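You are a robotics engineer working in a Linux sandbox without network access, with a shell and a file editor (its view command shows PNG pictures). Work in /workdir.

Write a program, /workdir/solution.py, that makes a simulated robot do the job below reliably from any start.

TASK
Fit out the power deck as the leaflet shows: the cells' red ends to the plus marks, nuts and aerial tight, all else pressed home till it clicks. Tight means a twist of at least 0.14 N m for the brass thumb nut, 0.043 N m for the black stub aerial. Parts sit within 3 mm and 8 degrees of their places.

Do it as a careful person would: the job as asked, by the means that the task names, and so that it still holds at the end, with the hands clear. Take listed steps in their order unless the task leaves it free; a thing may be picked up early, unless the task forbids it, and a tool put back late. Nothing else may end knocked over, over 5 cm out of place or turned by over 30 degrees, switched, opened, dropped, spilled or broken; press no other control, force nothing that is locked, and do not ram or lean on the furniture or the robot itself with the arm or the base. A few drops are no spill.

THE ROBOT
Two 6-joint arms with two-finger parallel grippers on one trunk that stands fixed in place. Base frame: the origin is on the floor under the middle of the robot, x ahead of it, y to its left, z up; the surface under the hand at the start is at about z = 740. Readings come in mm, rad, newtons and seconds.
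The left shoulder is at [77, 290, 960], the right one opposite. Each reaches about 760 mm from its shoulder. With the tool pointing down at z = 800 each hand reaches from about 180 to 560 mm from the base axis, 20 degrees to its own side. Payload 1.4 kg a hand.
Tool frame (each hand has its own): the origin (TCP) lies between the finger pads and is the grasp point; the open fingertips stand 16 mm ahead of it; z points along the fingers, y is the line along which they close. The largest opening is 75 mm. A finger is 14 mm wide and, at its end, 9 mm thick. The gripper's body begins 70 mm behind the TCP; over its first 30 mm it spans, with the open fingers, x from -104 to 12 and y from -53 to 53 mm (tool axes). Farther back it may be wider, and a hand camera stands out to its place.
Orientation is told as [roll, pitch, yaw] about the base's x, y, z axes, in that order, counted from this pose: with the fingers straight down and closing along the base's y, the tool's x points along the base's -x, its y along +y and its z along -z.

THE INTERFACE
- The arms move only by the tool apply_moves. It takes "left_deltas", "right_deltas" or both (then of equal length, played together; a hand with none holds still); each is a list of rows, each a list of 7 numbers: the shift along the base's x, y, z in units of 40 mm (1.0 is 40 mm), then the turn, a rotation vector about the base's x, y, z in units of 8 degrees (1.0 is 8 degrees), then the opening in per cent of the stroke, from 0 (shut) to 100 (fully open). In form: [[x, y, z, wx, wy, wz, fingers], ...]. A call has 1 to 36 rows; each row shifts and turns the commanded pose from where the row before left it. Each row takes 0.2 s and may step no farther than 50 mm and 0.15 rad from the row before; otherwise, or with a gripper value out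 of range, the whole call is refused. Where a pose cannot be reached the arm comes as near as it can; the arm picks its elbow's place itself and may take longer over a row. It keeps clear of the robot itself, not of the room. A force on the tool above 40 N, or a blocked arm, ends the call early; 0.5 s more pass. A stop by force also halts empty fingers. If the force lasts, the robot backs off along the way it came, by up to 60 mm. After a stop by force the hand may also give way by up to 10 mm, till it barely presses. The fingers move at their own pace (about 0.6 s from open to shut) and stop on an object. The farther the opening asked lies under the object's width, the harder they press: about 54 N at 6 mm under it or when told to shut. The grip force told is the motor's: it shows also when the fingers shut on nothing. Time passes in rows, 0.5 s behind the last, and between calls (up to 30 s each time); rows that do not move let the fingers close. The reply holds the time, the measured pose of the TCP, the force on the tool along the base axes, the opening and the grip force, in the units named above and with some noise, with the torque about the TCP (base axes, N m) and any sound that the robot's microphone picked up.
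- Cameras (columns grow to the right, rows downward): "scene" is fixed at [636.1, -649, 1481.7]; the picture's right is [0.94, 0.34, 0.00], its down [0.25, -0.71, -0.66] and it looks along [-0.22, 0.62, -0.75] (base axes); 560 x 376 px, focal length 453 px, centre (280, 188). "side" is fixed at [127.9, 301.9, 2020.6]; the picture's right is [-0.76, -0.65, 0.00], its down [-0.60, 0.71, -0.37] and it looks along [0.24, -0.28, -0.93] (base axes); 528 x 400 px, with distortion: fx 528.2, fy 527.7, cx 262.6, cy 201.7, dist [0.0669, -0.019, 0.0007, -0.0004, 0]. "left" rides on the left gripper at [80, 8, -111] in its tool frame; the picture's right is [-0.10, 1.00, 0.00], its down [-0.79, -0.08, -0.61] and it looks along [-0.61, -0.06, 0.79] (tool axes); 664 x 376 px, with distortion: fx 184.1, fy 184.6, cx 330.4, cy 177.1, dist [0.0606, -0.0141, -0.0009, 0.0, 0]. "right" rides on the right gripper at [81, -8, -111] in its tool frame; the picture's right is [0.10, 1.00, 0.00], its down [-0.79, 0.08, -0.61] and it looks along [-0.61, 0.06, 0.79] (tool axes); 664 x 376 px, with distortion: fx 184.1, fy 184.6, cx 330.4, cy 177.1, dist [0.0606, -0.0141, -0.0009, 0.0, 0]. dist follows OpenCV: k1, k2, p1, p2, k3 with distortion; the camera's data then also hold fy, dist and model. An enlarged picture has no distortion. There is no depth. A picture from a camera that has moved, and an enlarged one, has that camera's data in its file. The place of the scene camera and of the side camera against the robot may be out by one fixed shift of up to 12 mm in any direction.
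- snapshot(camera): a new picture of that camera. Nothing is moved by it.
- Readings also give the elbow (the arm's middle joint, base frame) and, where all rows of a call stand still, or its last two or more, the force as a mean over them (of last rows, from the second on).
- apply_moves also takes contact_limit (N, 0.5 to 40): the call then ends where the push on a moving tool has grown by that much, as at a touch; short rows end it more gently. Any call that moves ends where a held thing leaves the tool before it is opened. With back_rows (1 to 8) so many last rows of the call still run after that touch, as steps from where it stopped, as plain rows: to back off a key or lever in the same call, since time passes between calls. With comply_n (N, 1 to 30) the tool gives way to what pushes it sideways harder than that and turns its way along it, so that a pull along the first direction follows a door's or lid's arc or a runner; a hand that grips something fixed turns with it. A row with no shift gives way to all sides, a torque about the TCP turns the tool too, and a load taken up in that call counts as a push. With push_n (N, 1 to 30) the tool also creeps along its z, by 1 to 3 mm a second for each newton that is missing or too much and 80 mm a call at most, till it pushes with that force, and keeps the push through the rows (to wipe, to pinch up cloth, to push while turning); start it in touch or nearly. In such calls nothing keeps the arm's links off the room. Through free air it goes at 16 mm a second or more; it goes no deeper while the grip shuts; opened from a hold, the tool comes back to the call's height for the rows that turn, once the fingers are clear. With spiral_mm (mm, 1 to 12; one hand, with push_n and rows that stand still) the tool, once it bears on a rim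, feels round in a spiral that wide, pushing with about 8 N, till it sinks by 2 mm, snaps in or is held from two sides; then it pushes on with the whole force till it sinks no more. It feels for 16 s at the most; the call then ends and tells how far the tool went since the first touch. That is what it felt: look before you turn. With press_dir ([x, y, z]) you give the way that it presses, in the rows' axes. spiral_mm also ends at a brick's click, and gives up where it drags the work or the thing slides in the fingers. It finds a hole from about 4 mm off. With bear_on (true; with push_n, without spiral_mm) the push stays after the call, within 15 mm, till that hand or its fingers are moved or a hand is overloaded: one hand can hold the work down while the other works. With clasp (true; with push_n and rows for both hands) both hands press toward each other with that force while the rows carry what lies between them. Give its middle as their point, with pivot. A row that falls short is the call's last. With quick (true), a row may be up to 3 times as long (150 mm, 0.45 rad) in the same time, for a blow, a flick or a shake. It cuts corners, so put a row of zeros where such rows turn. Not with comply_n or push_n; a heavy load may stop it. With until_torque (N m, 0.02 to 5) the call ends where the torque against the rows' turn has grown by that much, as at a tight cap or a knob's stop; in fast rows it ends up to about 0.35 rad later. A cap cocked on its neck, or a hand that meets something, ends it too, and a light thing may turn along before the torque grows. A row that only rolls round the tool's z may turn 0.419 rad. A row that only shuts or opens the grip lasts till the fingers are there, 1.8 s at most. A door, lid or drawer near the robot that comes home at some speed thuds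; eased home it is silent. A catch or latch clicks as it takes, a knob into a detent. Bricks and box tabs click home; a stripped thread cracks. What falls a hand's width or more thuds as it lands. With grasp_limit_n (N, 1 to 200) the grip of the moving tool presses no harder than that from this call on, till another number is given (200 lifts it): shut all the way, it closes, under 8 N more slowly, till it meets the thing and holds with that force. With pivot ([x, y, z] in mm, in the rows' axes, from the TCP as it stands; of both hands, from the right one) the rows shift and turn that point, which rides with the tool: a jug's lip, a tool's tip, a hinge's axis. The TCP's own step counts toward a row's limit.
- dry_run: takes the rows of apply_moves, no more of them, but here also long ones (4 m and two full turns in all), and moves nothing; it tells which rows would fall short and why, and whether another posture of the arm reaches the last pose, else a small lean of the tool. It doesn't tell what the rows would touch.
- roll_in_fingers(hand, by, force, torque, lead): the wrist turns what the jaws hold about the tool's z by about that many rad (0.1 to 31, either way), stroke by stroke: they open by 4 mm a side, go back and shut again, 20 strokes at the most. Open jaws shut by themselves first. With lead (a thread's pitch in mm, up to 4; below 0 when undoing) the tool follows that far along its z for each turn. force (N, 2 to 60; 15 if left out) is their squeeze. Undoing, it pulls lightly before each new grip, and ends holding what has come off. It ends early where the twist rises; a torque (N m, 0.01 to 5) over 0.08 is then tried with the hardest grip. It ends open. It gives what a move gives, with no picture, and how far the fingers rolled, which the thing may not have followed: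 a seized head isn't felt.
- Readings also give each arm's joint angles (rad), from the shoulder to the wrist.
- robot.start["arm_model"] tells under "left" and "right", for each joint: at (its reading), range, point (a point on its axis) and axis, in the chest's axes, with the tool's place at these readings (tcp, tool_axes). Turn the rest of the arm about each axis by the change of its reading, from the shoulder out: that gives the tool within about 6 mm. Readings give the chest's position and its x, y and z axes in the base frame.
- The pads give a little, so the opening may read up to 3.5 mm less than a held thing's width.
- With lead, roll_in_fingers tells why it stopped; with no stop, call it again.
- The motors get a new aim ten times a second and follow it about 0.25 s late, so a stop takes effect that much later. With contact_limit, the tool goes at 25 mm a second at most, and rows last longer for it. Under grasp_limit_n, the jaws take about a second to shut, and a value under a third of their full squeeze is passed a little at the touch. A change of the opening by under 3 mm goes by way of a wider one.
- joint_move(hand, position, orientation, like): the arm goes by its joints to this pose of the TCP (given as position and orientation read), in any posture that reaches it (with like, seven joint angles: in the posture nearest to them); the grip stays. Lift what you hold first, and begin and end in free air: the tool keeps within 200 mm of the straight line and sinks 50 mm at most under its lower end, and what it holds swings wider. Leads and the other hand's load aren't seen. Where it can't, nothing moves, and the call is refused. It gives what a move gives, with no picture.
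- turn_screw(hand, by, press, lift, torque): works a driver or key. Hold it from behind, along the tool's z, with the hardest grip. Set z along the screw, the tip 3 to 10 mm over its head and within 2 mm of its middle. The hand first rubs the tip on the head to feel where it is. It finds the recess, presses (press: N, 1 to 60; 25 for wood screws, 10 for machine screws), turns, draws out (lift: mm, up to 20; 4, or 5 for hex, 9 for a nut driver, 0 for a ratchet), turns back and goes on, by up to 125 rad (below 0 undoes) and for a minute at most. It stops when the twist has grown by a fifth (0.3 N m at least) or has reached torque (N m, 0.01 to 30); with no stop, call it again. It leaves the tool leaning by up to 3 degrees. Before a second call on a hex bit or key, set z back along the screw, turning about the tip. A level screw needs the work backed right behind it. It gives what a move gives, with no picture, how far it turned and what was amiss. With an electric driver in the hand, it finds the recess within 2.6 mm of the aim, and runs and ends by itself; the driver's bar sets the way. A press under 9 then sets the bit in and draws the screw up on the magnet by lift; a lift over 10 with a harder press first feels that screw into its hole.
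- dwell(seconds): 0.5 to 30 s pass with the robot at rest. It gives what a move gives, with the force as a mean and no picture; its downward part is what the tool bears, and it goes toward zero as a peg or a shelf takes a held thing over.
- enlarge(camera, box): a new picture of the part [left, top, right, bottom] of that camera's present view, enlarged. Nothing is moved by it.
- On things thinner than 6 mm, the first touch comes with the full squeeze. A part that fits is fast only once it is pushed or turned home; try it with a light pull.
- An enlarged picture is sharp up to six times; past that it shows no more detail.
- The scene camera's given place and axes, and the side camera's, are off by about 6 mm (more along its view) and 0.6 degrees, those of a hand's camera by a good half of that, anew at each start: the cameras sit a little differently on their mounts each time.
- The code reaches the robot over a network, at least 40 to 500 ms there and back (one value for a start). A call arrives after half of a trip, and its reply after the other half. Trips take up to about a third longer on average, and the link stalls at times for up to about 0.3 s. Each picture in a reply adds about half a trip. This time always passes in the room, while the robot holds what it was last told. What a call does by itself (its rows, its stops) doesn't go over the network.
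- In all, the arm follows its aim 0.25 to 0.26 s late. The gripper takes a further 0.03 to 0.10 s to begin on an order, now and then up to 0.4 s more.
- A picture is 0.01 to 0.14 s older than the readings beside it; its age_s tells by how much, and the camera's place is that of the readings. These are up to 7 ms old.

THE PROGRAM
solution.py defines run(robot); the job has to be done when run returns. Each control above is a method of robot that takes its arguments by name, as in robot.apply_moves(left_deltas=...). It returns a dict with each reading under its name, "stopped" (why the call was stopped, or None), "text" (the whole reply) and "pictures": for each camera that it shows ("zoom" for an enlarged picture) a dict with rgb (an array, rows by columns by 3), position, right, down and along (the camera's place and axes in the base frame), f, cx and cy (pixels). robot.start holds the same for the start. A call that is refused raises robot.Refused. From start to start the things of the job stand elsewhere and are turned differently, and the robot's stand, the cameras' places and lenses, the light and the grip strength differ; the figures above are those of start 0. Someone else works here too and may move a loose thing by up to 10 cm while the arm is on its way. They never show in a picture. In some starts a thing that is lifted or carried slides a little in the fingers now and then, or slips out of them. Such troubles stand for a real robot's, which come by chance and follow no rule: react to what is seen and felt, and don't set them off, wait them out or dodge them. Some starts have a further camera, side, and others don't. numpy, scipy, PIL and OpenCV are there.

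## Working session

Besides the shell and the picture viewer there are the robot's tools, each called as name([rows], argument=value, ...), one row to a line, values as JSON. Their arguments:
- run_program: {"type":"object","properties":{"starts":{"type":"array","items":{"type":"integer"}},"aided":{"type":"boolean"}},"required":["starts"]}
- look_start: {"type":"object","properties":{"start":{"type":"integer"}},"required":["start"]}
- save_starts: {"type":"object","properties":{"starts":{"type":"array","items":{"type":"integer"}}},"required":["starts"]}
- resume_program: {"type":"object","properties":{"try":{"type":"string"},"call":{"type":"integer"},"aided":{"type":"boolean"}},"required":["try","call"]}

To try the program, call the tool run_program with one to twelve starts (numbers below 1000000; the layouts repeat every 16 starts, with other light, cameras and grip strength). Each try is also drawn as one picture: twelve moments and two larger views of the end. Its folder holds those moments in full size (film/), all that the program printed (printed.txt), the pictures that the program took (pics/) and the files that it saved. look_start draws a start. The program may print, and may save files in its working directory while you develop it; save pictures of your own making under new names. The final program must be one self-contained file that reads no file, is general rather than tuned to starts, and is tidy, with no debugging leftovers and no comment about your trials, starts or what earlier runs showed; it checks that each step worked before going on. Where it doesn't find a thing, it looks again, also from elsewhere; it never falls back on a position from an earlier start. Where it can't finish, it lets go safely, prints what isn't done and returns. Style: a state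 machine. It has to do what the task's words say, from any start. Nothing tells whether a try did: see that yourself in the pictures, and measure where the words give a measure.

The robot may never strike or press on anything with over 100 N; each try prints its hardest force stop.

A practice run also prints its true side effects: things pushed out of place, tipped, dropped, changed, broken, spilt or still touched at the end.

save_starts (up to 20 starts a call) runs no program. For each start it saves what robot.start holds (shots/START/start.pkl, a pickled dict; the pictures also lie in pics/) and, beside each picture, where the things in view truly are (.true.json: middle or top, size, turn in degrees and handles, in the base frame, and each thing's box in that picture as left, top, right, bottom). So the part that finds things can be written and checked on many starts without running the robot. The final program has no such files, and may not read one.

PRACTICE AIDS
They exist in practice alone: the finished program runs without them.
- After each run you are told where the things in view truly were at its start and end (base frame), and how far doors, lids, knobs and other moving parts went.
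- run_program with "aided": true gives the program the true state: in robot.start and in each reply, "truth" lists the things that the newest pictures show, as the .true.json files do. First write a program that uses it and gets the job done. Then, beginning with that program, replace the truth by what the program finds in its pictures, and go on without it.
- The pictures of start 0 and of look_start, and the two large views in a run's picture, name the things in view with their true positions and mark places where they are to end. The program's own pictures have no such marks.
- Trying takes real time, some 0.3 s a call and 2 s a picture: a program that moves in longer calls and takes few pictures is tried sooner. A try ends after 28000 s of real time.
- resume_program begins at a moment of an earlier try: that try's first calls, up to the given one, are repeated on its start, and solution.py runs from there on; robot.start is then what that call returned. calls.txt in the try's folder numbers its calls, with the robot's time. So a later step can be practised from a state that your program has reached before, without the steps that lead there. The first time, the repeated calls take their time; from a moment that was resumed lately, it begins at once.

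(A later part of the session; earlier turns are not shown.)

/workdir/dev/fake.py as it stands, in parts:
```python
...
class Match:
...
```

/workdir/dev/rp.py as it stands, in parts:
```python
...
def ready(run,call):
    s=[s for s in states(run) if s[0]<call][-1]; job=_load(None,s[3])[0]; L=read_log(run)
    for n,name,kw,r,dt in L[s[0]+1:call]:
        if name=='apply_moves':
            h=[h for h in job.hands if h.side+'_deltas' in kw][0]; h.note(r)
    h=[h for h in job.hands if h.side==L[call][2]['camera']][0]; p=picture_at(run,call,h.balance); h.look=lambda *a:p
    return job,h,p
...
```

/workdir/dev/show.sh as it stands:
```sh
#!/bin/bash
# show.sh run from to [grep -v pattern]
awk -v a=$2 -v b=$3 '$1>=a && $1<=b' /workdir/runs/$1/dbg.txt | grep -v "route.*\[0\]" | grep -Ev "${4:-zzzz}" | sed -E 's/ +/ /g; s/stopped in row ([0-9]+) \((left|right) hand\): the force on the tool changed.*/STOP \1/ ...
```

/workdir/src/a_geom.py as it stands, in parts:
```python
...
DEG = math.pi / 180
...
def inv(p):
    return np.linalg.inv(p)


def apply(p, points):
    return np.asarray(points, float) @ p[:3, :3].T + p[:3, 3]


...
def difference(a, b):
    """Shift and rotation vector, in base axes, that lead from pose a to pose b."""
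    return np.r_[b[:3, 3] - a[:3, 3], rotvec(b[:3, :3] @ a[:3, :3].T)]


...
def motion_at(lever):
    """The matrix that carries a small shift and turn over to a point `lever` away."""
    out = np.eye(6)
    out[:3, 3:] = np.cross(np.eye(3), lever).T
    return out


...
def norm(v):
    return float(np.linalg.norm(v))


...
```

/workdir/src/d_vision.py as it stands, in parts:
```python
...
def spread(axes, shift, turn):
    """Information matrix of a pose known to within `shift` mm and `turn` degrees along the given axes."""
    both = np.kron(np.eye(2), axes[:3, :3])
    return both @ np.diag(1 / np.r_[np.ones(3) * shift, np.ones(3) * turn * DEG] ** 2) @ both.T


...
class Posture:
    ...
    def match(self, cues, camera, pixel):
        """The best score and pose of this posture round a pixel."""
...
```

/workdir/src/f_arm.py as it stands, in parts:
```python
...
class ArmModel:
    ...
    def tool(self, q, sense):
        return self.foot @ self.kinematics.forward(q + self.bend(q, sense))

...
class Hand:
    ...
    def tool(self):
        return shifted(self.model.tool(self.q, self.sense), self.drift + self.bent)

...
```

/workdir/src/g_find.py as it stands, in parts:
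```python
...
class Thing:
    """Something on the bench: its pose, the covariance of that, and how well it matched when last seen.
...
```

```bash
cd /workdir && cat > dev/hb.py <<'E'
# in-hand benchmark: hb.py out run... ; stores near / searched / askew matches for the first measurement of each state
exec(open('/workdir/dev/rp.py').read().split("if __name__")[0]); import re,time
VERBOSE=False; out=[]
_states=states; C={}
def states(run):
    if run not in C: C.clear(); C[run]=_states(run)
    return C[run]
for run in sys.argv[2:]:
    ns=sorted({int(m[1]) for l in open(f'/workdir/runs/{run}/dbg.txt') if (m:=re.match(r'(\d+) held',l))}); seen=set(); per={}
    for n in ns:
        s=[s for s in states(run) if s[0]<n][-1]
        if s[0] in seen or s[1] in ('recover','pivot','feel') or 'fuse' in (s[2] or 'fuse') or s[2] in ('board','thumb nut','aerial'): continue
        seen.add(s[0]); per[s[2]]=per.get(s[2],0)+1
        if per[s[2]]>4: continue
        import io,contextlib
        try: job,h,p=ready(run,n)
        except Exception as e: continue
        load=h.held
        if not load: continue
        view=job.bench.view(h,None,0,deck_hides=False); tool,kind=h.tool,load.kind
        def at(shift,turn,search):
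            lever=motion_at((tool@load.pose)[:3,3]-apply(tool,[0,0,10])); cov=np.linalg.inv(spread(tool,shift,turn))
            m=Match(view,Thing(kind,tool@load.pose,lever@cov@lever.T),search=search)
            return m.agreement,m.fit.score,m.fit.support,difference(load.pose,inv(tool)@m.thing.pose)/[1,1,1,DEG,DEG,DEG]
        t=0.03 if kind.radius<22 or not kind.fold else 6
        out.append((run,n,kind.name,at([2,.4,2],[1,t,1],False),at([2,.4,2],[1,t,1],True),at([2,1,2],[6,6,6],True)))
pickle.dump(out,open(sys.argv[1],'wb'))
E
export OPENBLAS_NUM_THREADS=1; time (python3 dev/hb.py /tmp/hb1.pkl $(ls runs | grep ^026) & python3 dev/hb.py /tmp/hb2.pkl $(ls runs | grep ^025); wait); cat > /tmp/h.py <<'E'
import pickle,numpy as np; np.set_printoptions(precision=1,suppress=True,linewidth=200)
R=pickle.load(open('/tmp/hb1.pkl','rb'))+pickle.load(open('/tmp/hb2.pkl','rb')); print(len(R))
f=lambda m:'%.2f/%.2f/%3.0f %s'%m
mer=lambda m:m[0]*max(1,m[2])
print('near vs searched')
for run,n,k,a,b,c in R:
    if np.linalg.norm((a[3]-b[3])[:3])>1.5 : print(run[:3]+run[9:],n,k[:6],f(a),'|',f(b),'ratio %.2f'%(mer(b)/mer(a)))
print('askew')
for run,n,k,a,b,c in R:
    if mer(c)>1.3*mer(b) or b[0]<.42: print(run[:3]+run[9:],n,k[:6],f(b),'|',f(c),'ratio %.2f'%(mer(c)/mer(b)))
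E
python3 /tmp/h.py
```

```text
271
near vs searched
026608 462 driver 0.62/0.74/ 48 [ 0.   0.  -0.1 -0.1  0.  -0. ] | 0.63/0.76/ 72 [ 0.5 -0.1  1.3  0.2  0.   0. ] ratio 1.51
026608 697 relay 0.75/0.83/ 47 [ 0.4 -0.1 -1.6  0.2  0.   0.2] | 0.70/0.79/ 39 [-0.8  0.   0.   0.4 -0.   0.1] ratio 0.79
026642 401 clamp 0.03/0.16/-59 [ 0.5 -0.3 -0.4 -0.1 -0.8 -0.7] | 0.28/0.53/ 47 [14.7  0.2  1.3  0.5 19.2 -1.2] ratio 417.62
026642 425 clamp 0.88/0.94/ 89 [ 2.5  0.1 -2.2 -0.7  2.  -0.1] | 0.97/1.00/ 94 [ 4.5  0.  -3.2 -0.6  0.7  0.1] ratio 1.17
026642 427 clamp 0.97/1.00/ 93 [-0.1  0.   0.1  0.4 -0.3 -0.1] | 0.97/1.00/101 [ 1.  -0.1 -1.  -0.  -0.3  0. ] ratio 1.09
026676 712 relay 0.71/0.80/ 41 [ 0.4 -0.2 -1.8  0.   0.  -0.1] | 0.71/0.80/ 28 [-1.9  0.   0.9 -0.  -0.  -0.2] ratio 0.68
026693 320 cell 0.46/0.77/ 44 [ 0.1  0.  -2.2  0.1 -2.2  0.1] | 0.62/0.94/ 68 [-1.7 -0.1 -0.2 -0.  -2.7  0. ] ratio 2.06
026727 789 relay 0.43/0.57/ 18 [ 0.7  0.  -0.4 -0.7 -0.  -0.4] | 0.82/0.87/ 44 [-2.1  0.2  0.4  0.   0.  -0.2] ratio 4.67
026744 294 cell 0.47/0.75/ 36 [ 0.1 -0.2 -0.8  0.1  0.5 -0.5] | 0.63/0.90/ 52 [-0.5 -0.1 -2.3  0.1 -2.2 -0.7] ratio 1.98
026744 379 clamp 0.73/0.85/ 91 [ 0.4 -0.1 -2.2 -0.5 -0.8  0.4] | 0.92/0.98/116 [-1.3 -0.1 -0.9 -0.1 -0.4  0.2] ratio 1.60
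026761 338 cell 0.16/0.43/  8 [ 0.   0.1 -0.2 -0.1  1.3 -0.1] | 0.56/0.92/139 [ 2.8  0.2 -1.  -0.1  0.4 -0.1] ratio 58.65
026761 443 charge 0.51/0.68/ 45 [-0.5  0.3  1.4 -0.3  0.   0.1] | 0.71/0.84/ 72 [ 1.2  0.1 -0.6  0.3  0.   0.6] ratio 2.23
026761 681 relay 0.71/0.80/ 40 [-0.5  0.1 -0.3 -0.4 -0.  -0.5] | 0.44/0.60/ 24 [ 6.1 -1.3  4.1  1.   0.  -0.8] ratio 0.36
026761 683 relay 0.28/0.42/  3 [ 0.1  0.2 -0.   0.2  0.   0.4] | 0.46/0.68/ 37 [ 4.6  0.1  3.4 -0.4 -0.  -0.1] ratio 21.33
026761 898 receiv 0.30/0.55/ 34 [-1.1  0.   3.  -0.4 -0.   0.7] | 0.68/0.91/118 [-1.7  0.   0.2  0.1 -0.   0.7] ratio 7.80
026778 743 arming 0.45/0.81/ 44 [-0.   0.2  0.2 -0.7 -0.  -0.4] | 0.47/0.84/ 45 [-0.8  0.2  1.7 -0.3 -0.   0. ] ratio 1.07
026778 760 arming 0.37/0.73/ 37 [ 0.4 -0.  -0.1 -0.   0.  -0.1] | 0.38/0.76/ 38 [-0.8  0.   1.4  0.2 -0.   0.1] ratio 1.06
026796 446 charge 0.54/0.71/ 70 [-0.5 -0.1  2.7  0.1  0.  -0.3] | 0.51/0.69/ 69 [ 0.8 -0.1  0.9  0.6 -0.   0.3] ratio 0.93
026796 489 driver 0.46/0.60/ 23 [ 0.2 -0.1 -0.6  0.1  0.  -0.4] | 0.32/0.54/ 21 [-2.3  0.  -0.3  0.1 -0.  -0.3] ratio 0.61
026796 523 driver 0.30/0.51/ 16 [-0.8 -0.   0.  -0.1  0.   0.3] | 0.60/0.77/ 66 [-1.1  0.  -2.1 -0.1 -0.   0.1] ratio 8.38
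026796 702 relay 0.50/0.63/ 25 [ 0.6 -0.5  0.1  0.9 -0.  -0.3] | 0.62/0.73/ 31 [-2.4 -0.  -2.2  0.1 -0.   0.3] ratio 1.53
026796 763 arming 0.44/0.74/ 33 [-0.4  0.   0.6 -0.1  0.   0.1] | 0.45/0.75/ 36 [ 0.9  0.1 -0.9  0.1 -0.   0.3] ratio 1.10
025389 695 relay 0.07/0.20/-17 [-0.7  0.   0.4  0.3 -0.   0.2] | 0.56/0.70/ 32 [ 3.6 -0.   1.2  0.3 -0.   0.2] ratio 243.45
025410 410 charge 0.68/0.89/ 71 [-0.3 -0.   0.5  0.2  0.   0.5] | 0.77/0.95/ 82 [ 0.9 -0.1 -1.1  0.1 -0.   0.3] ratio 1.31
025410 475 driver 0.39/0.60/ 33 [ 0.6 -0.2 -0.5  0.4  0.  -0.1] | 0.59/0.73/ 68 [-2.2 -0.3  1.4  1.  -0.   0. ] ratio 3.09
025412 763 driver 0.30/0.48/ 11 [ 0.4 -0.  -0.2 -0.2 -0.  -0.3] | 0.40/0.58/ 25 [-1.1 -0.1  0.3 -0.1  0.  -0.5] ratio 3.06
025412 791 driver 0.32/0.64/ 22 [-1.2  0.   1.6 -0.1  0.   0.2] | 0.71/0.93/ 49 [-2.7  0.   0.  -0.1  0.   0.1] ratio 5.01
025412 1043 relay 0.79/0.85/ 51 [ 0.  -0.  -2.2  0.3 -0.   0.6] | 0.89/0.93/ 56 [-1.1 -0.  -0.7 -0.4 -0.   0.3] ratio 1.25
025430 406 clamp 0.57/0.84/ 92 [ 0.7 -0.  -2.2 -1.5  0.2  0.6] | 0.71/0.97/102 [-1.9  0.3  0.6 -1.8  0.7  0.7] ratio 1.38
025430 528 driver 0.57/0.76/ 75 [-0.1  0.2 -0.2 -0.5 -0.   0.4] | 0.70/0.80/ 99 [ 0.7  0.3  1.1 -0.7 -0.   0.5] ratio 1.62
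025447 475 clamp 0.05/0.14/-42 [-0.9 -0.8  1.1  0.  -0.8 -0.8] | 0.74/0.88/ 68 [ 0.2 -0.1 -0.7 -0.9  0.8 -6.8] ratio 1096.58
025447 539 clamp 0.00/0.03/-57 [ 0.1 -0.1  0.3 -0.   2.1 -0.2] | 0.16/0.45/ 11 [ 8.3 -1.4  6.   0.7 -2.3  5.8] ratio 653.75
025447 1227 receiv 0.23/0.43/  5 [-1.   0.1  1.1  0.   0.  -0.1] | 0.57/0.79/ 63 [-0.2 -0.3 -1.2 -1.2  0.   2. ] ratio 29.42
025447 1336 arming 0.32/0.62/ 23 [-0.2 -0.4 -0.6  0.7 -0.  -0.5] | 0.39/0.70/ 29 [-1.3 -0.1  0.7  0.4  0.  -0.2] ratio 1.49
025471 342 cell 0.56/0.86/ 58 [ 0.6 -0.1 -2.5  0.1 -0.7  0. ] | 0.61/0.90/ 65 [-0.6 -0.1 -1.1  0.  -3.1 -0.1] ratio 1.21
025471 471 charge 0.57/0.80/ 60 [-0.4 -0.3  0.8  0.5  0.   0.4] | 0.69/0.92/ 80 [ 0.9 -0.3 -0.7  0.5  0.   0.6] ratio 1.63
025471 505 driver 0.66/0.79/ 52 [ 0.2 -0.  -1.   0.1 -0.  -0.1] | 0.70/0.82/ 83 [ 0.6  0.   0.5 -0.1  0.  -0.1] ratio 1.69
025471 892 relay 0.09/0.20/-12 [ 1.   0.1 -0.4 -0.1 -0.   0.1] | 0.77/0.84/ 21 [-2.3  0.  -0.3  0.1  0.  -0.2] ratio 181.19
025484 372 cell 0.09/0.38/ -5 [ 0.9 -0.2 -1.1  0.5 -0.2  0.4] | 0.40/0.95/132 [ 1.3 -0.2  2.1  0.2  0.3 -0. ] ratio 565.02
025492 668 relay 0.55/0.67/ 29 [ 0.4 -0.1 -0.6  0.4 -0.   0.3] | 0.80/0.86/ 48 [-1.4 -0.1 -0.9  0.1 -0.   0.1] ratio 2.41
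025492 723 arming 0.46/0.78/ 46 [ 0.3 -0.3 -1.3  1.4 -0.   0.3] | 0.44/0.74/ 40 [-1.5 -0.2  0.8  0.7 -0.  -0.3] ratio 0.83
025503 389 cell 0.41/0.65/ 46 [ 0.3  0.  -1.6 -0.1 -1.8 -0.2] | 0.74/0.94/ 98 [-1.8 -0.1  0.3  0.  -0.3 -0.1] ratio 3.84
025503 747 relay 0.51/0.64/ 25 [ 0.3  0.1 -0.6 -0.   0.  -0. ] | 0.39/0.54/ 12 [-2.   0.1 -1.1 -0.2  0.   0. ] ratio 0.38
025506 586 charge 0.56/0.84/ 63 [-0.   0.1  0.4  0.2  0.  -0.6] | 0.67/0.95/ 83 [ 1.2  0.1 -1.2 -0.1 -0.  -0.5] ratio 1.56
025506 867 arming 0.31/0.62/ 27 [ 1.2  0.2 -1.2 -0.9  0.  -0.4] | 0.42/0.77/ 43 [ 1.   0.   0.5 -0.3  0.  -0.2] ratio 2.23
askew
026608 462 driver 0.63/0.76/ 72 [ 0.5 -0.1  1.3  0.2  0.   0. ] | 0.74/0.84/ 80 [-0.7  0.1 -0.7 -0.5 -4.1 -0.2] ratio 1.30
026608 697 relay 0.70/0.79/ 39 [-0.8  0.   0.   0.4 -0.   0.1] | 0.81/0.87/ 47 [-1.   0.  -0.3  0.2 -1.7  0. ] ratio 1.38
026608 782 arming 0.38/0.64/ 25 [ 0.8 -0.7 -1.4  1.1 -0.  -0.5] | 0.49/0.75/ 34 [-1.2  0.1 -0.7 -0.3 -3.3 -1.1] ratio 1.77
026625 517 driver 0.71/0.81/ 84 [ 0.3  0.2 -0.1 -0.4 -0.   0.1] | 0.84/0.90/ 95 [-2.9  0.2  0.8 -0.1 -8.1  0.4] ratio 1.32
026642 401 clamp 0.28/0.53/ 47 [14.7  0.2  1.3  0.5 19.2 -1.2] | 0.60/1.00/ 48 [-1.7 -0.8  1.2 16.3  0.4 14.4] ratio 2.21
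026642 476 charge 0.56/0.75/ 45 [-1.1 -0.2  1.9 -0.   0.   0.9] | 0.69/0.86/ 61 [ 0.6 -0.3 -0.  -0.2  1.1  1.5] ratio 1.67
026659 380 cell 0.57/0.87/ 60 [ 0.1 -0.1 -0.7  0.1 -0.7  0.2] | 0.64/0.95/ 75 [-1.2 -0.   0.7 -0.6 -1.7  0.1] ratio 1.43
026659 797 receiv 0.51/0.75/ 77 [-0.4 -0.1  0.4  0.3  0.  -0. ] | 0.59/0.83/ 93 [-0.5 -0.2  0.7  0.4  0.8  0.2] ratio 1.41
026659 824 arming 0.47/0.72/ 34 [-0.3  0.1  1.2  0.  -0.  -0.2] | 0.54/0.81/ 44 [-0.6  0.2  0.2 -0.4 -2.4 -1. ] ratio 1.49
026676 368 cell 0.35/0.92/ 72 [-0.3 -0.1  0.1  0.1  0.2  0. ] | 0.35/0.93/ 73 [-0.3 -0.2  0.2  0.5  0.2 -0.5] ratio 1.00
026676 744 receiv 0.28/0.50/ 24 [-0.7  0.9  0.4  0.8 -0.  -2.8] | 0.58/0.81/ 95 [-0.8 -2.8 -0.2 14.7 -0.5  0.1] ratio 7.97
026676 764 receiv 0.32/0.56/ 39 [-0.6  0.9  0.5  0.7 -0.  -2.8] | 0.50/0.75/ 82 [-0.4 -2.7 -0.7 14.2 -0.1  0. ] ratio 3.28
026676 774 receiv 0.31/0.55/ 36 [-0.5  0.9  0.2  0.9 -0.  -2.7] | 0.48/0.74/ 80 [-0.6 -2.7 -0.6 14.  -0.6 -0.1] ratio 3.40
026676 793 receiv 0.26/0.50/ 24 [-0.7  0.6  0.7  0.8 -0.  -2.3] | 0.54/0.82/ 98 [-0.3 -2.6 -0.7 13.2 -0.3 -0. ] ratio 8.42
026676 1087 arming 0.41/0.67/ 30 [ 0.2  0.  -0.3 -0.2  0.  -0.5] | 0.41/0.67/ 31 [ 1.8  0.  -0.4 -0.2  3.3 -0.9] ratio 1.04
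026693 483 driver 0.58/0.72/ 59 [-1.2  0.1  0.4 -0.1 -0.   0.2] | 0.64/0.78/ 71 [-1.8 -0.1  0.2  0.8 -3.9  0.7] ratio 1.34
026693 734 relay 0.67/0.77/ 29 [-0.6 -0.1  1.5 -0.2 -0.  -0.1] | 0.80/0.86/ 46 [-0.9  0.2 -0.3  0.  -5.4  0.1] ratio 1.86
026727 509 charge 0.57/0.68/ 66 [-0.8 -0.2  0.3  0.1 -0.   0.7] | 0.74/0.82/ 95 [-1.5 -0.2 -0.4  0.1 -4.3  0.7] ratio 1.89
026727 557 driver 0.43/0.58/ 31 [ 0.4 -0.1 -0.4 -0.1 -0.  -0.1] | 0.64/0.75/ 58 [-0.9 -0.2 -0.4  0.6 -6.  -0. ] ratio 2.82
026744 439 driver 0.68/0.77/ 74 [-1.2 -0.   0.5  0.3 -0.  -0.2] | 0.74/0.84/ 88 [-1.5 -0.1  0.7  0.8 -2.8  0.3] ratio 1.31
026744 665 relay 0.74/0.82/ 39 [ 0.1 -0.3  0.4  0.7 -0.  -0.2] | 0.81/0.87/ 48 [-0.2  0.2  0.1 -0.5 -2.  -0.9] ratio 1.33
026761 818 relay 0.39/0.54/ 18 [ 1.6 -0.1  0.1  0.4  0.  -0.3] | 0.61/0.72/ 30 [ 1.5 -0.5  9.2  1.4 29.4  0.6] ratio 2.61
026761 842 relay 0.84/0.89/ 23 [ 0.4  0.  -0.3 -0.  -0.  -0. ] | 1.00/1.00/ 28 [ 1.4  0.  -1.4  0.   1.  -0. ] ratio 1.50
026761 927 arming 0.51/0.75/ 38 [-0.5 -0.1 -1.   0.2  0.  -0. ] | 0.59/0.82/ 45 [-1.1  0.  -1.2  0.  -2.6 -0.6] ratio 1.37
026778 681 relay 0.70/0.79/ 33 [-0.5  0.1  1.5  0.4 -0.   0.2] | 0.91/0.94/ 51 [-0.8  0.1  1.2  0.3 -1.7  0.1] ratio 2.00
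026778 760 arming 0.38/0.76/ 38 [-0.8  0.   1.4  0.2 -0.   0.1] | 0.37/0.78/ 46 [-0.1 -0.1 -1.2 -0.3 -4.5  0. ] ratio 1.18
026796 303 cell 0.36/0.92/125 [-0.7 -0.1 -0.6 -0.   0.2 -0.2] | 0.36/0.91/123 [-0.7 -0.6 -0.6  2.   0.2 -1.9] ratio 0.97
026796 446 charge 0.51/0.69/ 69 [ 0.8 -0.1  0.9  0.6 -0.   0.3] | 0.61/0.78/ 91 [ 0.3 -0.3  1.   1.7 -2.   0.8] ratio 1.57
026796 489 driver 0.32/0.54/ 21 [-2.3  0.  -0.3  0.1 -0.  -0.3] | 0.70/0.79/ 63 [ 0.4 -0.6  1.3  2.2  6.7  0.9] ratio 6.68
026796 491 driver 0.56/0.68/ 44 [-1.4  0.1  2.   0.1 -0.  -0. ] | 0.77/0.87/ 76 [ 0.3  0.   0.  -0.1  1.1 -0.2] ratio 2.37
026796 702 relay 0.62/0.73/ 31 [-2.4 -0.  -2.2  0.1 -0.   0.3] | 0.81/0.87/ 44 [-3.1  0.1 -1.5 -0.5 -1.5  0.1] ratio 1.82
026796 759 arming 0.35/0.67/ 28 [-0.1 -0.1  0.1  0.3  0.   0.2] | 0.45/0.81/ 43 [-1.  -0.2 -0.4  0.8 -2.6  0.8] ratio 1.99
026796 763 arming 0.45/0.75/ 36 [ 0.9  0.1 -0.9  0.1 -0.   0.3] | 0.53/0.83/ 44 [ 1.   0.  -0.9  0.3  0.6  0.6] ratio 1.47
025389 695 relay 0.56/0.70/ 32 [ 3.6 -0.   1.2  0.3 -0.   0.2] | 0.84/0.93/ 46 [ 1.5 -0.1  3.5  0.5 -3.2  0.3] ratio 2.19
025389 716 relay 0.63/0.74/ 33 [-0.2 -0.1  0.7  0.7 -0.  -0.2] | 0.86/0.90/ 53 [-0.6  0.4  0.6 -0.3 -1.8 -1.6] ratio 2.17
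025389 804 arming 0.37/0.71/ 31 [-0.5  0.1  0.7 -0.8  0.  -0.5] | 0.40/0.76/ 36 [-0.7  0.3  1.2 -1.5  0.7 -0.9] ratio 1.30
025389 828 arming 0.52/0.73/ 35 [-0.1  0.1 -0.1 -0.2 -0.  -0.2] | 0.65/0.86/ 49 [-0.7  0.2 -0.1 -0.6 -2.1 -0.8] ratio 1.75
025410 508 driver 0.69/0.80/ 80 [ 0.5 -0.1  0.8  0.5 -0.  -0.1] | 0.81/0.88/ 98 [-0.1 -0.3  1.1  1.  -1.8  0.1] ratio 1.43
025410 718 arming 0.40/0.75/ 41 [ 0.2  0.2  0.8 -0.8 -0.  -0.3] | 0.46/0.83/ 51 [-0.   0.3  0.7 -1.2 -1.1 -0.6] ratio 1.40
025412 763 driver 0.40/0.58/ 25 [-1.1 -0.1  0.3 -0.1  0.  -0.5] | 0.58/0.77/ 52 [-3.8 -0.6  2.4  0.7 -9.6 -0.7] ratio 3.01
025430 528 driver 0.70/0.80/ 99 [ 0.7  0.3  1.1 -0.7 -0.   0.5] | 0.76/0.84/125 [-0.6  0.3  1.5 -0.6 -4.6  0.8] ratio 1.37
025430 725 relay 0.71/0.80/ 38 [ 0.4 -0.5  1.   0.9 -0.  -0.3] | 0.82/0.88/ 47 [ 0.1 -0.7  0.3  1.  -2.7 -0.3] ratio 1.41
025447 475 clamp 0.74/0.88/ 68 [ 0.2 -0.1 -0.7 -0.9  0.8 -6.8] | 0.85/0.96/ 97 [ 2.7  0.6 -5.8 -8.9  2.3 -4.8] ratio 1.63
025447 539 clamp 0.16/0.45/ 11 [ 8.3 -1.4  6.   0.7 -2.3  5.8] | 0.76/0.92/ 89 [  1.1   1.3  -5.6 -13.    2.7 -18.3] ratio 38.08
025447 929 driver 0.54/0.70/ 47 [ 0.1 -0.2 -0.3  0.3 -0.  -0.3] | 0.63/0.79/ 65 [ 0.7  0.2 -2.  -0.3 -2.1 -0.3] ratio 1.61
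025447 1286 arming 0.38/0.71/ 46 [-1.3  0.2  1.1 -0.2  0.  -0.3] | 0.40/0.74/ 50 [-0.5  0.  -0.8 -0.5  2.2 -0.4] ratio 1.15
025447 1312 arming 0.37/0.59/ 16 [-0.6 -0.3 -0.3 -0.2  0.  -0.3] | 0.56/0.78/ 31 [-0.5  0.1  0.4 -1.1  1.2 -0.8] ratio 3.05
025447 1336 arming 0.39/0.70/ 29 [-1.3 -0.1  0.7  0.4  0.  -0.2] | 0.22/0.59/ 26 [ 8.8 -2.7  5.3 -3.  -6.1 -1.4] ratio 0.51
025459 610 driver 0.52/0.64/ 50 [ 0.9  0.  -0.6  0.2  0.  -0.5] | 0.84/0.89/ 99 [ 0.9  0.  -1.1 -0.2  2.7 -0.8] ratio 3.17
025459 638 driver 0.52/0.82/ 40 [-0.9 -0.   0.7  0.   0.  -0. ] | 0.89/0.97/ 52 [-0.8 -0.  -2.6  0.  -4.8  0. ] ratio 2.26
025471 447 charge 0.52/0.64/ 57 [-0.3  0.2  0.9 -1.2 -0.   1.2] | 0.62/0.72/ 77 [-0.3  0.2  0.8 -1.3 -1.6  0.8] ratio 1.62
025471 892 relay 0.77/0.84/ 21 [-2.3  0.  -0.3  0.1  0.  -0.2] | 1.00/1.00/ 30 [-0.8 -0.1 -1.7 -0.1  1.6 -0.5] ratio 1.85
025471 990 arming 0.44/0.68/ 32 [ 0.1 -0.1 -0.3  0.2  0.  -0.1] | 0.54/0.79/ 44 [-0.5 -0.  -0.5  0.  -2.6 -0.3] ratio 1.67
025484 372 cell 0.40/0.95/132 [ 1.3 -0.2  2.1  0.2  0.3 -0. ] | 0.40/0.95/131 [ 1.3 -0.4  2.   1.2  0.3 -1. ] ratio 0.98
025484 426 clamp 0.82/0.91/ 55 [ 0.  -0.1  0.5 -0.7  0.4 -0.2] | 0.95/1.00/ 65 [-0.  -0.   0.3 -1.6  0.  -0.2] ratio 1.35
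025484 485 driver 0.62/0.73/ 48 [ 0.1 -0.1  0.2  0.  -0.  -0.1] | 0.83/0.89/ 69 [-0.5 -0.2  0.4  0.2 -1.5 -0.2] ratio 1.93
025484 704 relay 0.68/0.77/ 35 [ 0.5 -0.2  0.7  0.6 -0.  -0.2] | 0.82/0.88/ 44 [-0.  -0.2  0.3  0.1 -2.8  0.1] ratio 1.53
025484 738 receiv 0.62/0.83/ 93 [ 0.6 -0.3  0.5  1.8 -0.  -0.4] | 0.72/0.91/109 [ 0.3 -0.8  0.7  3.6 -0.7 -0.2] ratio 1.35
025484 768 arming 0.49/0.74/ 36 [-0.7 -0.  -0.6  0.1  0.  -0.2] | 0.56/0.82/ 44 [-1.2  0.1 -0.8 -0.3 -2.4 -0.7] ratio 1.38
025499 464 driver 0.69/0.83/ 66 [-0.1 -0.  -1.   0.1 -0.   0.1] | 0.83/0.90/ 83 [-0.4 -0.  -1.1  0.1 -1.3  0.1] ratio 1.50
025499 678 relay 0.74/0.82/ 43 [-0.4  0.3  1.4 -0.5 -0.  -0.2] | 0.85/0.90/ 53 [-1.3  0.   0.9  0.8 -5.1  0.1] ratio 1.41
025503 453 charge 0.56/0.68/ 65 [-0.2 -0.2  0.2  0.2 -0.   0.2] | 0.77/0.84/103 [-1.1 -0.2 -0.1  0.1 -4.   0.1] ratio 2.15
025503 747 relay 0.39/0.54/ 12 [-2.   0.1 -1.1 -0.2  0.   0. ] | 0.70/0.79/ 37 [-2.5  0.2 -0.6 -0.5 -2.7 -0.2] ratio 5.31
025503 805 arming 0.48/0.71/ 35 [-0.2 -0.  -0.3  0.  -0.  -0.3] | 0.56/0.78/ 43 [-1.   0.1 -0.8 -0.2 -2.5 -0.4] ratio 1.42
025506 809 relay 0.79/0.85/ 43 [-0.3  0.   0.1  0.1 -0.  -0.1] | 0.92/0.95/ 51 [-1.4  0.1  0.9  0.  -1.6  0. ] ratio 1.39
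025506 867 arming 0.42/0.77/ 43 [ 1.   0.   0.5 -0.3  0.  -0.2] | 0.46/0.82/ 50 [-0.4  0.3  1.5 -1.  -4.  -0.8] ratio 1.27
real	4m29.689s
user	8m37.983s
sys	0m3.018s
```

```bash
cd /workdir && W=170 dev/show.sh 026_start659 255 364 'route|sight' | awk 'NR<22 || NR%6==0'; echo; W=170 dev/show.sh 026_start710 506 531 'sight'; echo; W=170 dev/show.sh 026_start727 196 270 'sight|route'
```

```text
255 result thumb nut 0.71 [-0.08 -0.11 4.59] [-0.3 0.63 -0.19] False
264 stroke 0 29 twist 0.106 T [0.09 0.12 0.08] F [ 1.5 -2. 1.1] [ 0.65 1.04 -1.18] 21.1
268 stroke 1 29 twist 0.158 T [-0.11 -0.07 0.05] F [-0.4 1.2 2.8] [ 0.47 0.53 -1.02] 20.6
272 stroke 2 29 twist 0.153 T [-0.04 0.1 0.06] F [ 1. -2.1 2.5] [ 0.21 0.83 -0.92] 20.9
276 stroke 3 29 twist 0.098 T [-0.1 0. 0.01] F [-0.5 -0.5 2.5] [-0.13 0.46 -1.14] 20.6
280 stroke 4 29 twist 0.130 T [0.08 0.08 0.02] F [ 1.4 -1.8 0.9] [ 0.42 0.95 -0.31] 20.9
284 stroke 5 29 twist 0.188 T [ 0.04 0.09 -0.01] F [ 1.4 -1.6 2.7] [ 0.41 0.89 -0.55] 20.4
288 tighten twist 0.118 0.02 T [0.17 0.21 0.05] F [ 1.3 -1.4 2.2]
289 tighten twist 0.142 0.03 T [0.2 0.13 0.04] F [-1.2 -0.4 0.8]
290 tighten twist 0.080 -0.01 T [-0.13 -0.09 0.03] F [-1.5 1.2 0.5]
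291 tighten twist 0.132 0.03 T [-0.09 0.03 0.04] F [-0.5 0.1 -0.5]
292 tighten twist 0.115 0.01 T [-0.09 -0.02 0.03] F [-1.2 2.5 -1.1]
293 tighten twist 0.182 0.07 T [0.03 0.06 0.07] F [-1.7 1.1 0.5]
294 tighten twist 0.126 0.03 T [-0.08 -0.05 0.06] F [-3.7 3.4 2.2]
295 tighten twist 0.117 0.02 T [0.07 0.04 0.05] F [-0.6 0.2 0.6]
296 tighten twist 0.128 0.02 T [ 0.13 -0.09 0.04] F [-2. 1.5 1. ]
297 tighten twist 0.143 0.04 T [-0.03 0.05 0.05] F [ 0.4 -0.1 0.1]
298 tighten twist 0.125 0.03 T [-0.22 -0.05 0.05] F [-2.8 3.8 -0.5]
299 tighten twist 0.123 0.02 T [-0.08 0. 0.03] F [-1.1 2. 0.1]
300 tighten twist 0.125 0.02 T [-0.12 0.02 0.03] F [-2.4 1.2 -0.4]
301 tighten twist 0.154 0.05 T [-0.16 -0.06 0.07] F [-1.8 2.6 0.7]
304 tighten twist 0.128 0.03 T [-0.04 -0.01 0.05] F [ 2.2 -2.2 1.8]
310 tighten twist 0.114 0.01 T [-0.07 0.08 0.02] F [-0.7 1.7 0.3]
319 stroke 6 29 twist 0.203 T [-0.13 0.01 0.03] F [-0.1 -0.9 4.6] [ 0.03 0.17 -0.6 ] 20.6
328 tighten twist 0.106 0.02 T [-0.11 -0.05 0.06] F [-2.8 1.6 0.7]
334 tighten twist 0.156 0.04 T [0. 0. 0.05] F [-1.1 1.2 1.2]
340 tighten twist 0.081 0.01 T [0.02 0.11 0.05] F [ 1.8 -2.1 0.3]
346 tighten twist 0.065 -0.01 T [ 0.02 -0.05 0.03] F [ 1. -1.9 0.5]
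358 tighten twist 0.260 0.13 T [-0.01 -0.04 0.11] F [-2.8 1.7 -1.2]

506 result driver 0.88 [-0.06 -0.29 0.32] [0.05 0.93 0.13] True
506 == choose t 1164.6 cpu 285
506 route right 0 0 0 0 0
508 observe right [-16.35 -92.84 -6.16] [('blue fuse', 1.0)]
508 plan blue fuse right tilt 97.5 cost 7.59 seat None width 18.9 [-15.08 -0. 13.21] 0.3 rank 0 up [-1. 0. 0.] 
508 route right 0 0 0 0 0
510 close 0.91 0.98 [ 0.48 0.38 -1.31 -1.26 2.55 0.14] lowest -0.83
519 said pop
519 pick miss [ 0.03 -0.47 -0.95] touch True True gap 17.5 [-0.79 1.16 -0.16]
520 route right 45 0 0 0 0
522 held 0.87 0.94 [-0.24 -0.12 0.69 0.12 1.08 0.06] 17.5 False
526 down 0.79
529 == choose t 1207.6 cpu 297
529 route right 0 0 0 0 0
531 observe right [189.16 0.61 -5.47] [('blue fuse', 1.0)]
531 plan blue fuse right tilt 41.25 cost 4.03 seat [ -4. -16. 1.7] width 18.9 [-4.53 -0. 26.3 ] 0.3 rank None up [-1. -0. 0.] 
531 route right 20 0 0 0 0

196 board 0.94 932 [-1.11 -0.13 -0.49 -0.02 0.04 0.03] [-0.73 -0.06]
196 == choose t 499.9 cpu 111
199 observe left [-124.02 233.84 0.16] [('thumb nut', 0.89), ('charger', 0.84)]
199 plan thumb nut left tilt 30.0 cost 4.4 seat None width 22.2 [11.25 0. 26.69] 0.3 rank 0 up [-0. 0. 1.] 
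201 close 0.02 0.17 [13.47 -3.2 12.57 -0.01 0.61 -0.4 ] lowest 12.64
201 == choose t 524.1 cpu 119
203 observe left [-122.26 233.97 0.18] [('charger', 0.89), ('thumb nut', 0.86)]
203 plan thumb nut left tilt 45.0 cost 7.2 seat None width 22.2 [-11.05 0. 27.55] 0.3 rank 0 up [1. 0. 0.] 
205 close 0.76 0.86 [-0.32 -0.23 -1.4 0.77 -1.18 -1.69] lowest -1.76
214 pick miss [-1.15 0.33 -0.43] touch True True gap 0.0 [ 0.26 -0.01 -0.19]
216 == choose t 569.4 cpu 144
218 observe left [-187.46 268.61 0.53] [('charger', 0.91), ('thumb nut', 0.82), ('receiver', 0.31)]
218 plan thumb nut left tilt 45.0 cost 19.41 seat None width 22.24 [-5.06 0. 7.94] 0.3 rank 3 up [ 0. 0. -1.] rough
220 close 0.6 0.93 [-2.6 -1.32 -1.86 -0.21 -1.52 -3.14] lowest -1.62
220 rivals [(0.6, 0.93, 85), (0.16, 0.45, 6), (0.24, 0.57, 28), (0.12, 0.35, -8)]
229 pick miss [-2.01 0.61 -0.15] touch False False gap 20.1 [-2.55 -0.01 2.03]
232 held 0.64 0.77 [-2.28 0.02 0.67 -0.29 0. 0.31] 20.1 False
235 down 3.08
238 == choose t 630.6 cpu 174
240 observe left [-178.18 68.25 7.08] [('thumb nut', 0.86), ('receiver', 0.84), ('driver', 0.83)]
240 plan thumb nut left tilt 15.0 cost 5.09 seat None width 22.2 [-7.99 0. 27.54] 0.3 rank 0 up [ 0.85 -0. 0.52] 
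242 close 0.56 0.69 [ 1.87 -3.9 -0.24 -1.54 -1.12 -1.75] lowest -0.65
242 rivals [(0.56, 0.69, 32), (0.26, 0.43, 4), (0.41, 0.59, 31), (0.29, 0.48, 12), (0.25, 0.45, 8), (0.3, 0.47, 12)]
242 == choose t 649.5 cpu 200
244 observe left [-169.11 72.99 0.27] [('cell', 0.95), ('charger', 0.92), ('thumb nut', 0.77), ('driver', 0.76), ('relay', 0.32)]
244 plan thumb nut left tilt 0.0 cost 0.81 seat [-6. 0. 9.7] width 22.2 [-0. 0. 28.] 0.3 rank None up [ 0.78 -0. 0.63] 
246 close 0.19 0.42 [ 0.15 -0.61 -2.49 1.04 -0.45 7.67] lowest -2.55
246 rivals [(0.19, 0.42, 2), (0.28, 0.5, 18), (0.23, 0.47, 11), (0.83, 0.92, 88), (0.36, 0.67, 42), (0.17, 0.63, 30)]
246 plan thumb nut left tilt 7.5 cost 5.01 seat None width 22.2 [-6.26 0. 27.88] 0.3 rank 0 up [0.85 0. 0.52] 
248 close 0.81 0.91 [ 1.68 -1.51 -2.17 1.58 0.55 2.77] lowest -0.85
256 pick miss [ 0.35 0.03 -0.79] touch True True gap 20.0 [-0.01 -0.2 -0.23]
259 held 0.56 0.92 [-0.28 -0.11 -0.44 0.37 0. 0.07] 20.0 False
264 down -0.6
267 == choose t 732.2 cpu 231
269 observe left [165.91 -70.86 -0.19] [('thumb nut', 0.82)]
269 plan thumb nut left tilt 0.0 cost 0.41 seat [-6. 0. 9.7] width 22.2 [-0. 0. 28.] 0.3 rank None up [-0. 0. 1.] 
```

```bash
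cd /workdir && W=170 dev/show.sh 026_start796 850 875 'sight|route'; echo;  W=170 dev/show.sh 026_start727 800 812 'sight|route'; echo; W=170 dev/show.sh 026_start642 365 412 'sight|route'; echo; W=170 dev/show.sh 026_start676 436 459 'sight|route';  echo; W=170 dev/show.sh 026_start608 505 536 'sight|route'
```

```text
853 result aerial 0.69 [ 0.11 -0.61 0.84] [ 0.06 -0.14 -0.41] True
853 review receiver
853 push pose 4.89 3.1578407 [ 0.86 -0.47 0.2 ]
860 said snap
860 push 34.02 [-5.5 0. 17.3] [-0.18 -0.43 -2.02] 0.0
860 pushed True 3.34 [-5.5 0. 17.3]
863 result receiver 0.49 [ 0.29 0.14 -0.05] [-0.39 -1.17 -1.46] True
863 push pose 7.64 3.7729988 [ 0.71 -0.67 0.2 ]
870 push 34.1 [-7.6 0.3 27.9] [ 0.57 -1.48 -3.41] 0.0
870 pushed True 3.42 [-7.6 0.3 27.9]
873 result receiver 0.54 [ 0.1 0.17 -0.17] [ 0.59 -0.88 -1.54] True
873 == choose t 2160.6 cpu 571
875 END None [] ear 12 1
875 cpu 570.85 {}

804 push 42.97 [-0.2 -1.2 8.1] [ 0.84 -2.34 -3.72] 14.4
804 at [-1.26 -0.13 3.82] [ 0.16 0.46 -0.19] F [-0.2 -1.2 8.1] lag [ 0.84 -2.34 -3.72]
806 push 41.88 [-1.2 -2.5 11.2] [ 0.71 -1.99 -4.4 ] 14.4
807 said snap
807 push 39.52 [-1.3 -1.7 9.5] [ 0.79 -1.85 -4.53] 14.4
807 pressed True 0.37 [-1.3 -1.7 9.5]
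811 result relay 0.88 [-0.04 0.32 1.13] [-0.16 0.15 -0.19] True
811 == choose t 1754.5 cpu 502

367 observe right [282.23 319.04 -3.81] [('clamp', 0.97)]
367 plan clamp right tilt 45.0 cost 7.79 seat None width 54.52 [-2.04 18.87 27.93] 0.3 rank 0 up [-0. -0. 1.] rough
369 close 0.78 0.97 [ 0.12 0.33 -1.53 -0.96 0.23 -2.28] lowest -1.99
369 rivals [(0.78, 0.97, 200), (0.07, 0.47, 5), (0.64, 0.85, 177), (0.62, 0.83, 175), (0.78, 0.97, 200)]
381 pick miss [ 0.27 -0.94 2.4 ] touch True True gap 0.1 [1.66 0.63 0.52]
383 == choose t 953.5 cpu 208
385 observe right [281.42 317.7 -5.36] [('clamp', 0.97)]
385 plan clamp right tilt 45.0 cost 8.26 seat None width 22.52 [ 6.45 1.25 19.45] 0.3 rank 0 up [ 0. -0. 1.] rough
387 close 0.9 0.97 [-2.2 -1.15 -1.37 -0.95 -0.21 -0.18] lowest -1.61
387 rivals [(0.9, 0.97, 201), (0.07, 0.49, 23), (0.71, 0.83, 176), (0.72, 0.84, 178), (0.91, 0.97, 201), (0.71, 0.83, 176)]
398 pick miss [1.58 0.73 1.68] touch True True gap 14.9 [-0.96 -0.03 0.91]
401 held 0.28 0.53 [14.73 0.16 1.32 0.47 19.19 -1.16] 14.9 False
401 held 0.29 0.54 [15.86 0.19 -0.97 0.67 19.2 -0.82] 14.9 False
405 down 1.49
408 == choose t 1002.5 cpu 225
410 observe right [172.79 124.72 14.97] [('blue fuse', 0.93), ('clamp', 0.92), ('aerial', 0.9)]
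410 plan clamp right tilt 15.0 cost 1.07 seat [-88. 0. 23.3] width 16.0 [ 1.37 -0. 19.12] 0.3 rank None up [ 0. -0. 1.] 
412 close 0.67 0.95 [-0.41 5.98 -3.92 -2.76 -0.08 0.18] lowest -5.73
412 rivals [(0.67, 0.95, 164), (0.13, 0.55, 52), (0.51, 0.79, 139), (0.51, 0.79, 139), (0.68, 0.95, 164), (0.51, 0.79, 139)]

439 at [-0.56 0.43 0.33] [0.55 0.13 0.1 ] F [2.3 1.8 5.9] lag [-0.41 -1.81 -2.49]
441 push 42.33 [ 0.1 -1.6 5.6] [-0.37 -0.83 -4.2 ] 15.0
442 said snap
442 push 41.96 [2.3 1.6 9.2] [-0.07 -0.45 -5.71] 15.0
442 pressed True -0.63 [2.3 1.6 9.2]
443 said pop
446 result clamp 1.0 [-0.3 -0. 0.59] [-0.76 -0.14 0.49] False
446 push pose 0.06 11.52 [-0.01 1. 0. ]
451 said snap
452 said pop
453 said snap
454 push 49.95 [2.2 1.7 8.8] [ 1.34 -0.84 -6.19] 0.1
455 push 50.03 [ 2.8 2. 11.9] [ 1.97 -1.34 -7.66] 0.1
455 pushed True 0.83 [ 2.8 2. 11.9]
458 result clamp 1.0 [-0.2 -0. 2.28] [0.07 0.34 0.57] True
458 == choose t 1021.2 cpu 259

505 result driver 0.82 [ 0.17 -0.28 0.28] [-0.78 0.89 -0.35] True
505 == choose t 1252.6 cpu 272
507 observe right [134.36 -20.2 -5.96] [('arming link', 0.87)]
507 plan blue fuse right tilt 30.0 cost 9.91 seat None width 19.63 [ 2.41 9.79 17.26] 0.3 rank 0 up [-1. 0. 0.] rough
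509 close 0.66 0.79 [-0.28 0.18 1.75 9.18 -3.44 1.45] lowest 1.21
509 rivals [(0.66, 0.79, 61), (0.21, 0.56, 26), (0.49, 0.68, 42), (0.32, 0.57, 22)]
518 pick miss [0.73 0.54 0.31] touch True True gap 18.1 [ 0.56 0.09 -0.26]
522 held 0.63 0.93 [ 0.08 0.01 -1.04 -0.24 -4.35 0.78] 18.1 False
526 down 0.18
529 == choose t 1313.4 cpu 290
531 observe right [109.99 109.79 -6.06] [('blue fuse', 0.95), ('aerial', 0.9)]
531 plan blue fuse right tilt 41.25 cost 4.03 seat [ -4. -16. 1.7] width 18.9 [-4.53 -0. 26.3 ] 0.3 rank None up [-1. 0. 0.] 
533 close 0.5 0.89 [1. 0.72 0.24 0.23 0.21 1.11] lowest 0.48
533 rivals [(0.5, 0.89, 52), (0.42, 0.73, 30), (0.37, 0.6, 28), (0.42, 0.76, 33)]
533 == choose t 1325.2 cpu 301
535 observe right [109.93 109. -6.02] [('blue fuse', 0.92)]
535 plan blue fuse right tilt 41.25 cost 4.03 seat [ -4. -16. 1.7] width 18.9 [-4.53 -0. 26.3 ] 0.3 rank None up [-1. -0. 0.] 
```

```bash
cd /workdir && ls src dev old | head -80 && wc -l src/*.py && cat dev/final.sh && cat dev/mk.sh
```

```text
dev:
ba.py
base.py
bias.py
c.py
cal.py
data.py
det.py
e1.py
e2.py
e3.py
e4.py
e5.py
e6.py
e7.py
e8.py
e9.py
ed.py
end.py
fake.py
final.sh
fit_fingers.py
fit_parts.py
fit_tips.py
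fv.py
gaps.py
hb.py
held.py
hf.py
hg.py
hr.py
kin_data.pkl
kin_err.py
kin_fit.py
kin_test.py
lag.py
lag2.py
lag3.py
lay.py
layouts.json
log.py
m_deck.py
m_parts.py
mk.sh
mos.py
ob.py
ob2.py
ob3.py
ob4.py
obs018.pkl
par_aerial.json
par_board.json
par_cell.json
par_charger.json
par_clamp.json
par_deck.json
par_driver.json
par_finger.json
par_fuse.json
par_link.json
par_nut.json
par_receiver.json
par_relay.json
pl.py
plan.py
plot.py
po.py
prof.py
pv.py
ra.py
rh.py
rp.py
rq.py
sb.py
sheet.py
show.sh
st.py
stiff.py
sum.py
sv.py
   135 src/a_geom.py
    75 src/b_kin.py
   151 src/c_shapes.py
   351 src/d_vision.py
   255 src/e_kit.py
   349 src/f_arm.py
   233 src/g_find.py
   165 src/h_bench.py
    98 src/i_move.py
   368 src/j_plan.py
   800 src/k_job.py
  2980 total
#!/bin/bash
# final.sh : build the tidy solution.py from src
cd /workdir; cat src/[a-z]_*.py | grep -v '  # dev$' > solution.py; python3 -m py_compile solution.py && wc -l solution.py; grep -n '\blog(' solution.py
#!/bin/bash
# mk.sh [dev files...] : build solution.py from src (+ dev wrappers)
cd /workdir; cat src/[a-z]_*.py > solution.py; if [ $# -gt 0 ]; then cat dev/log.py "$@" >> solution.py; fi; python3 -m py_compile solution.py && wc -l solution.py
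```

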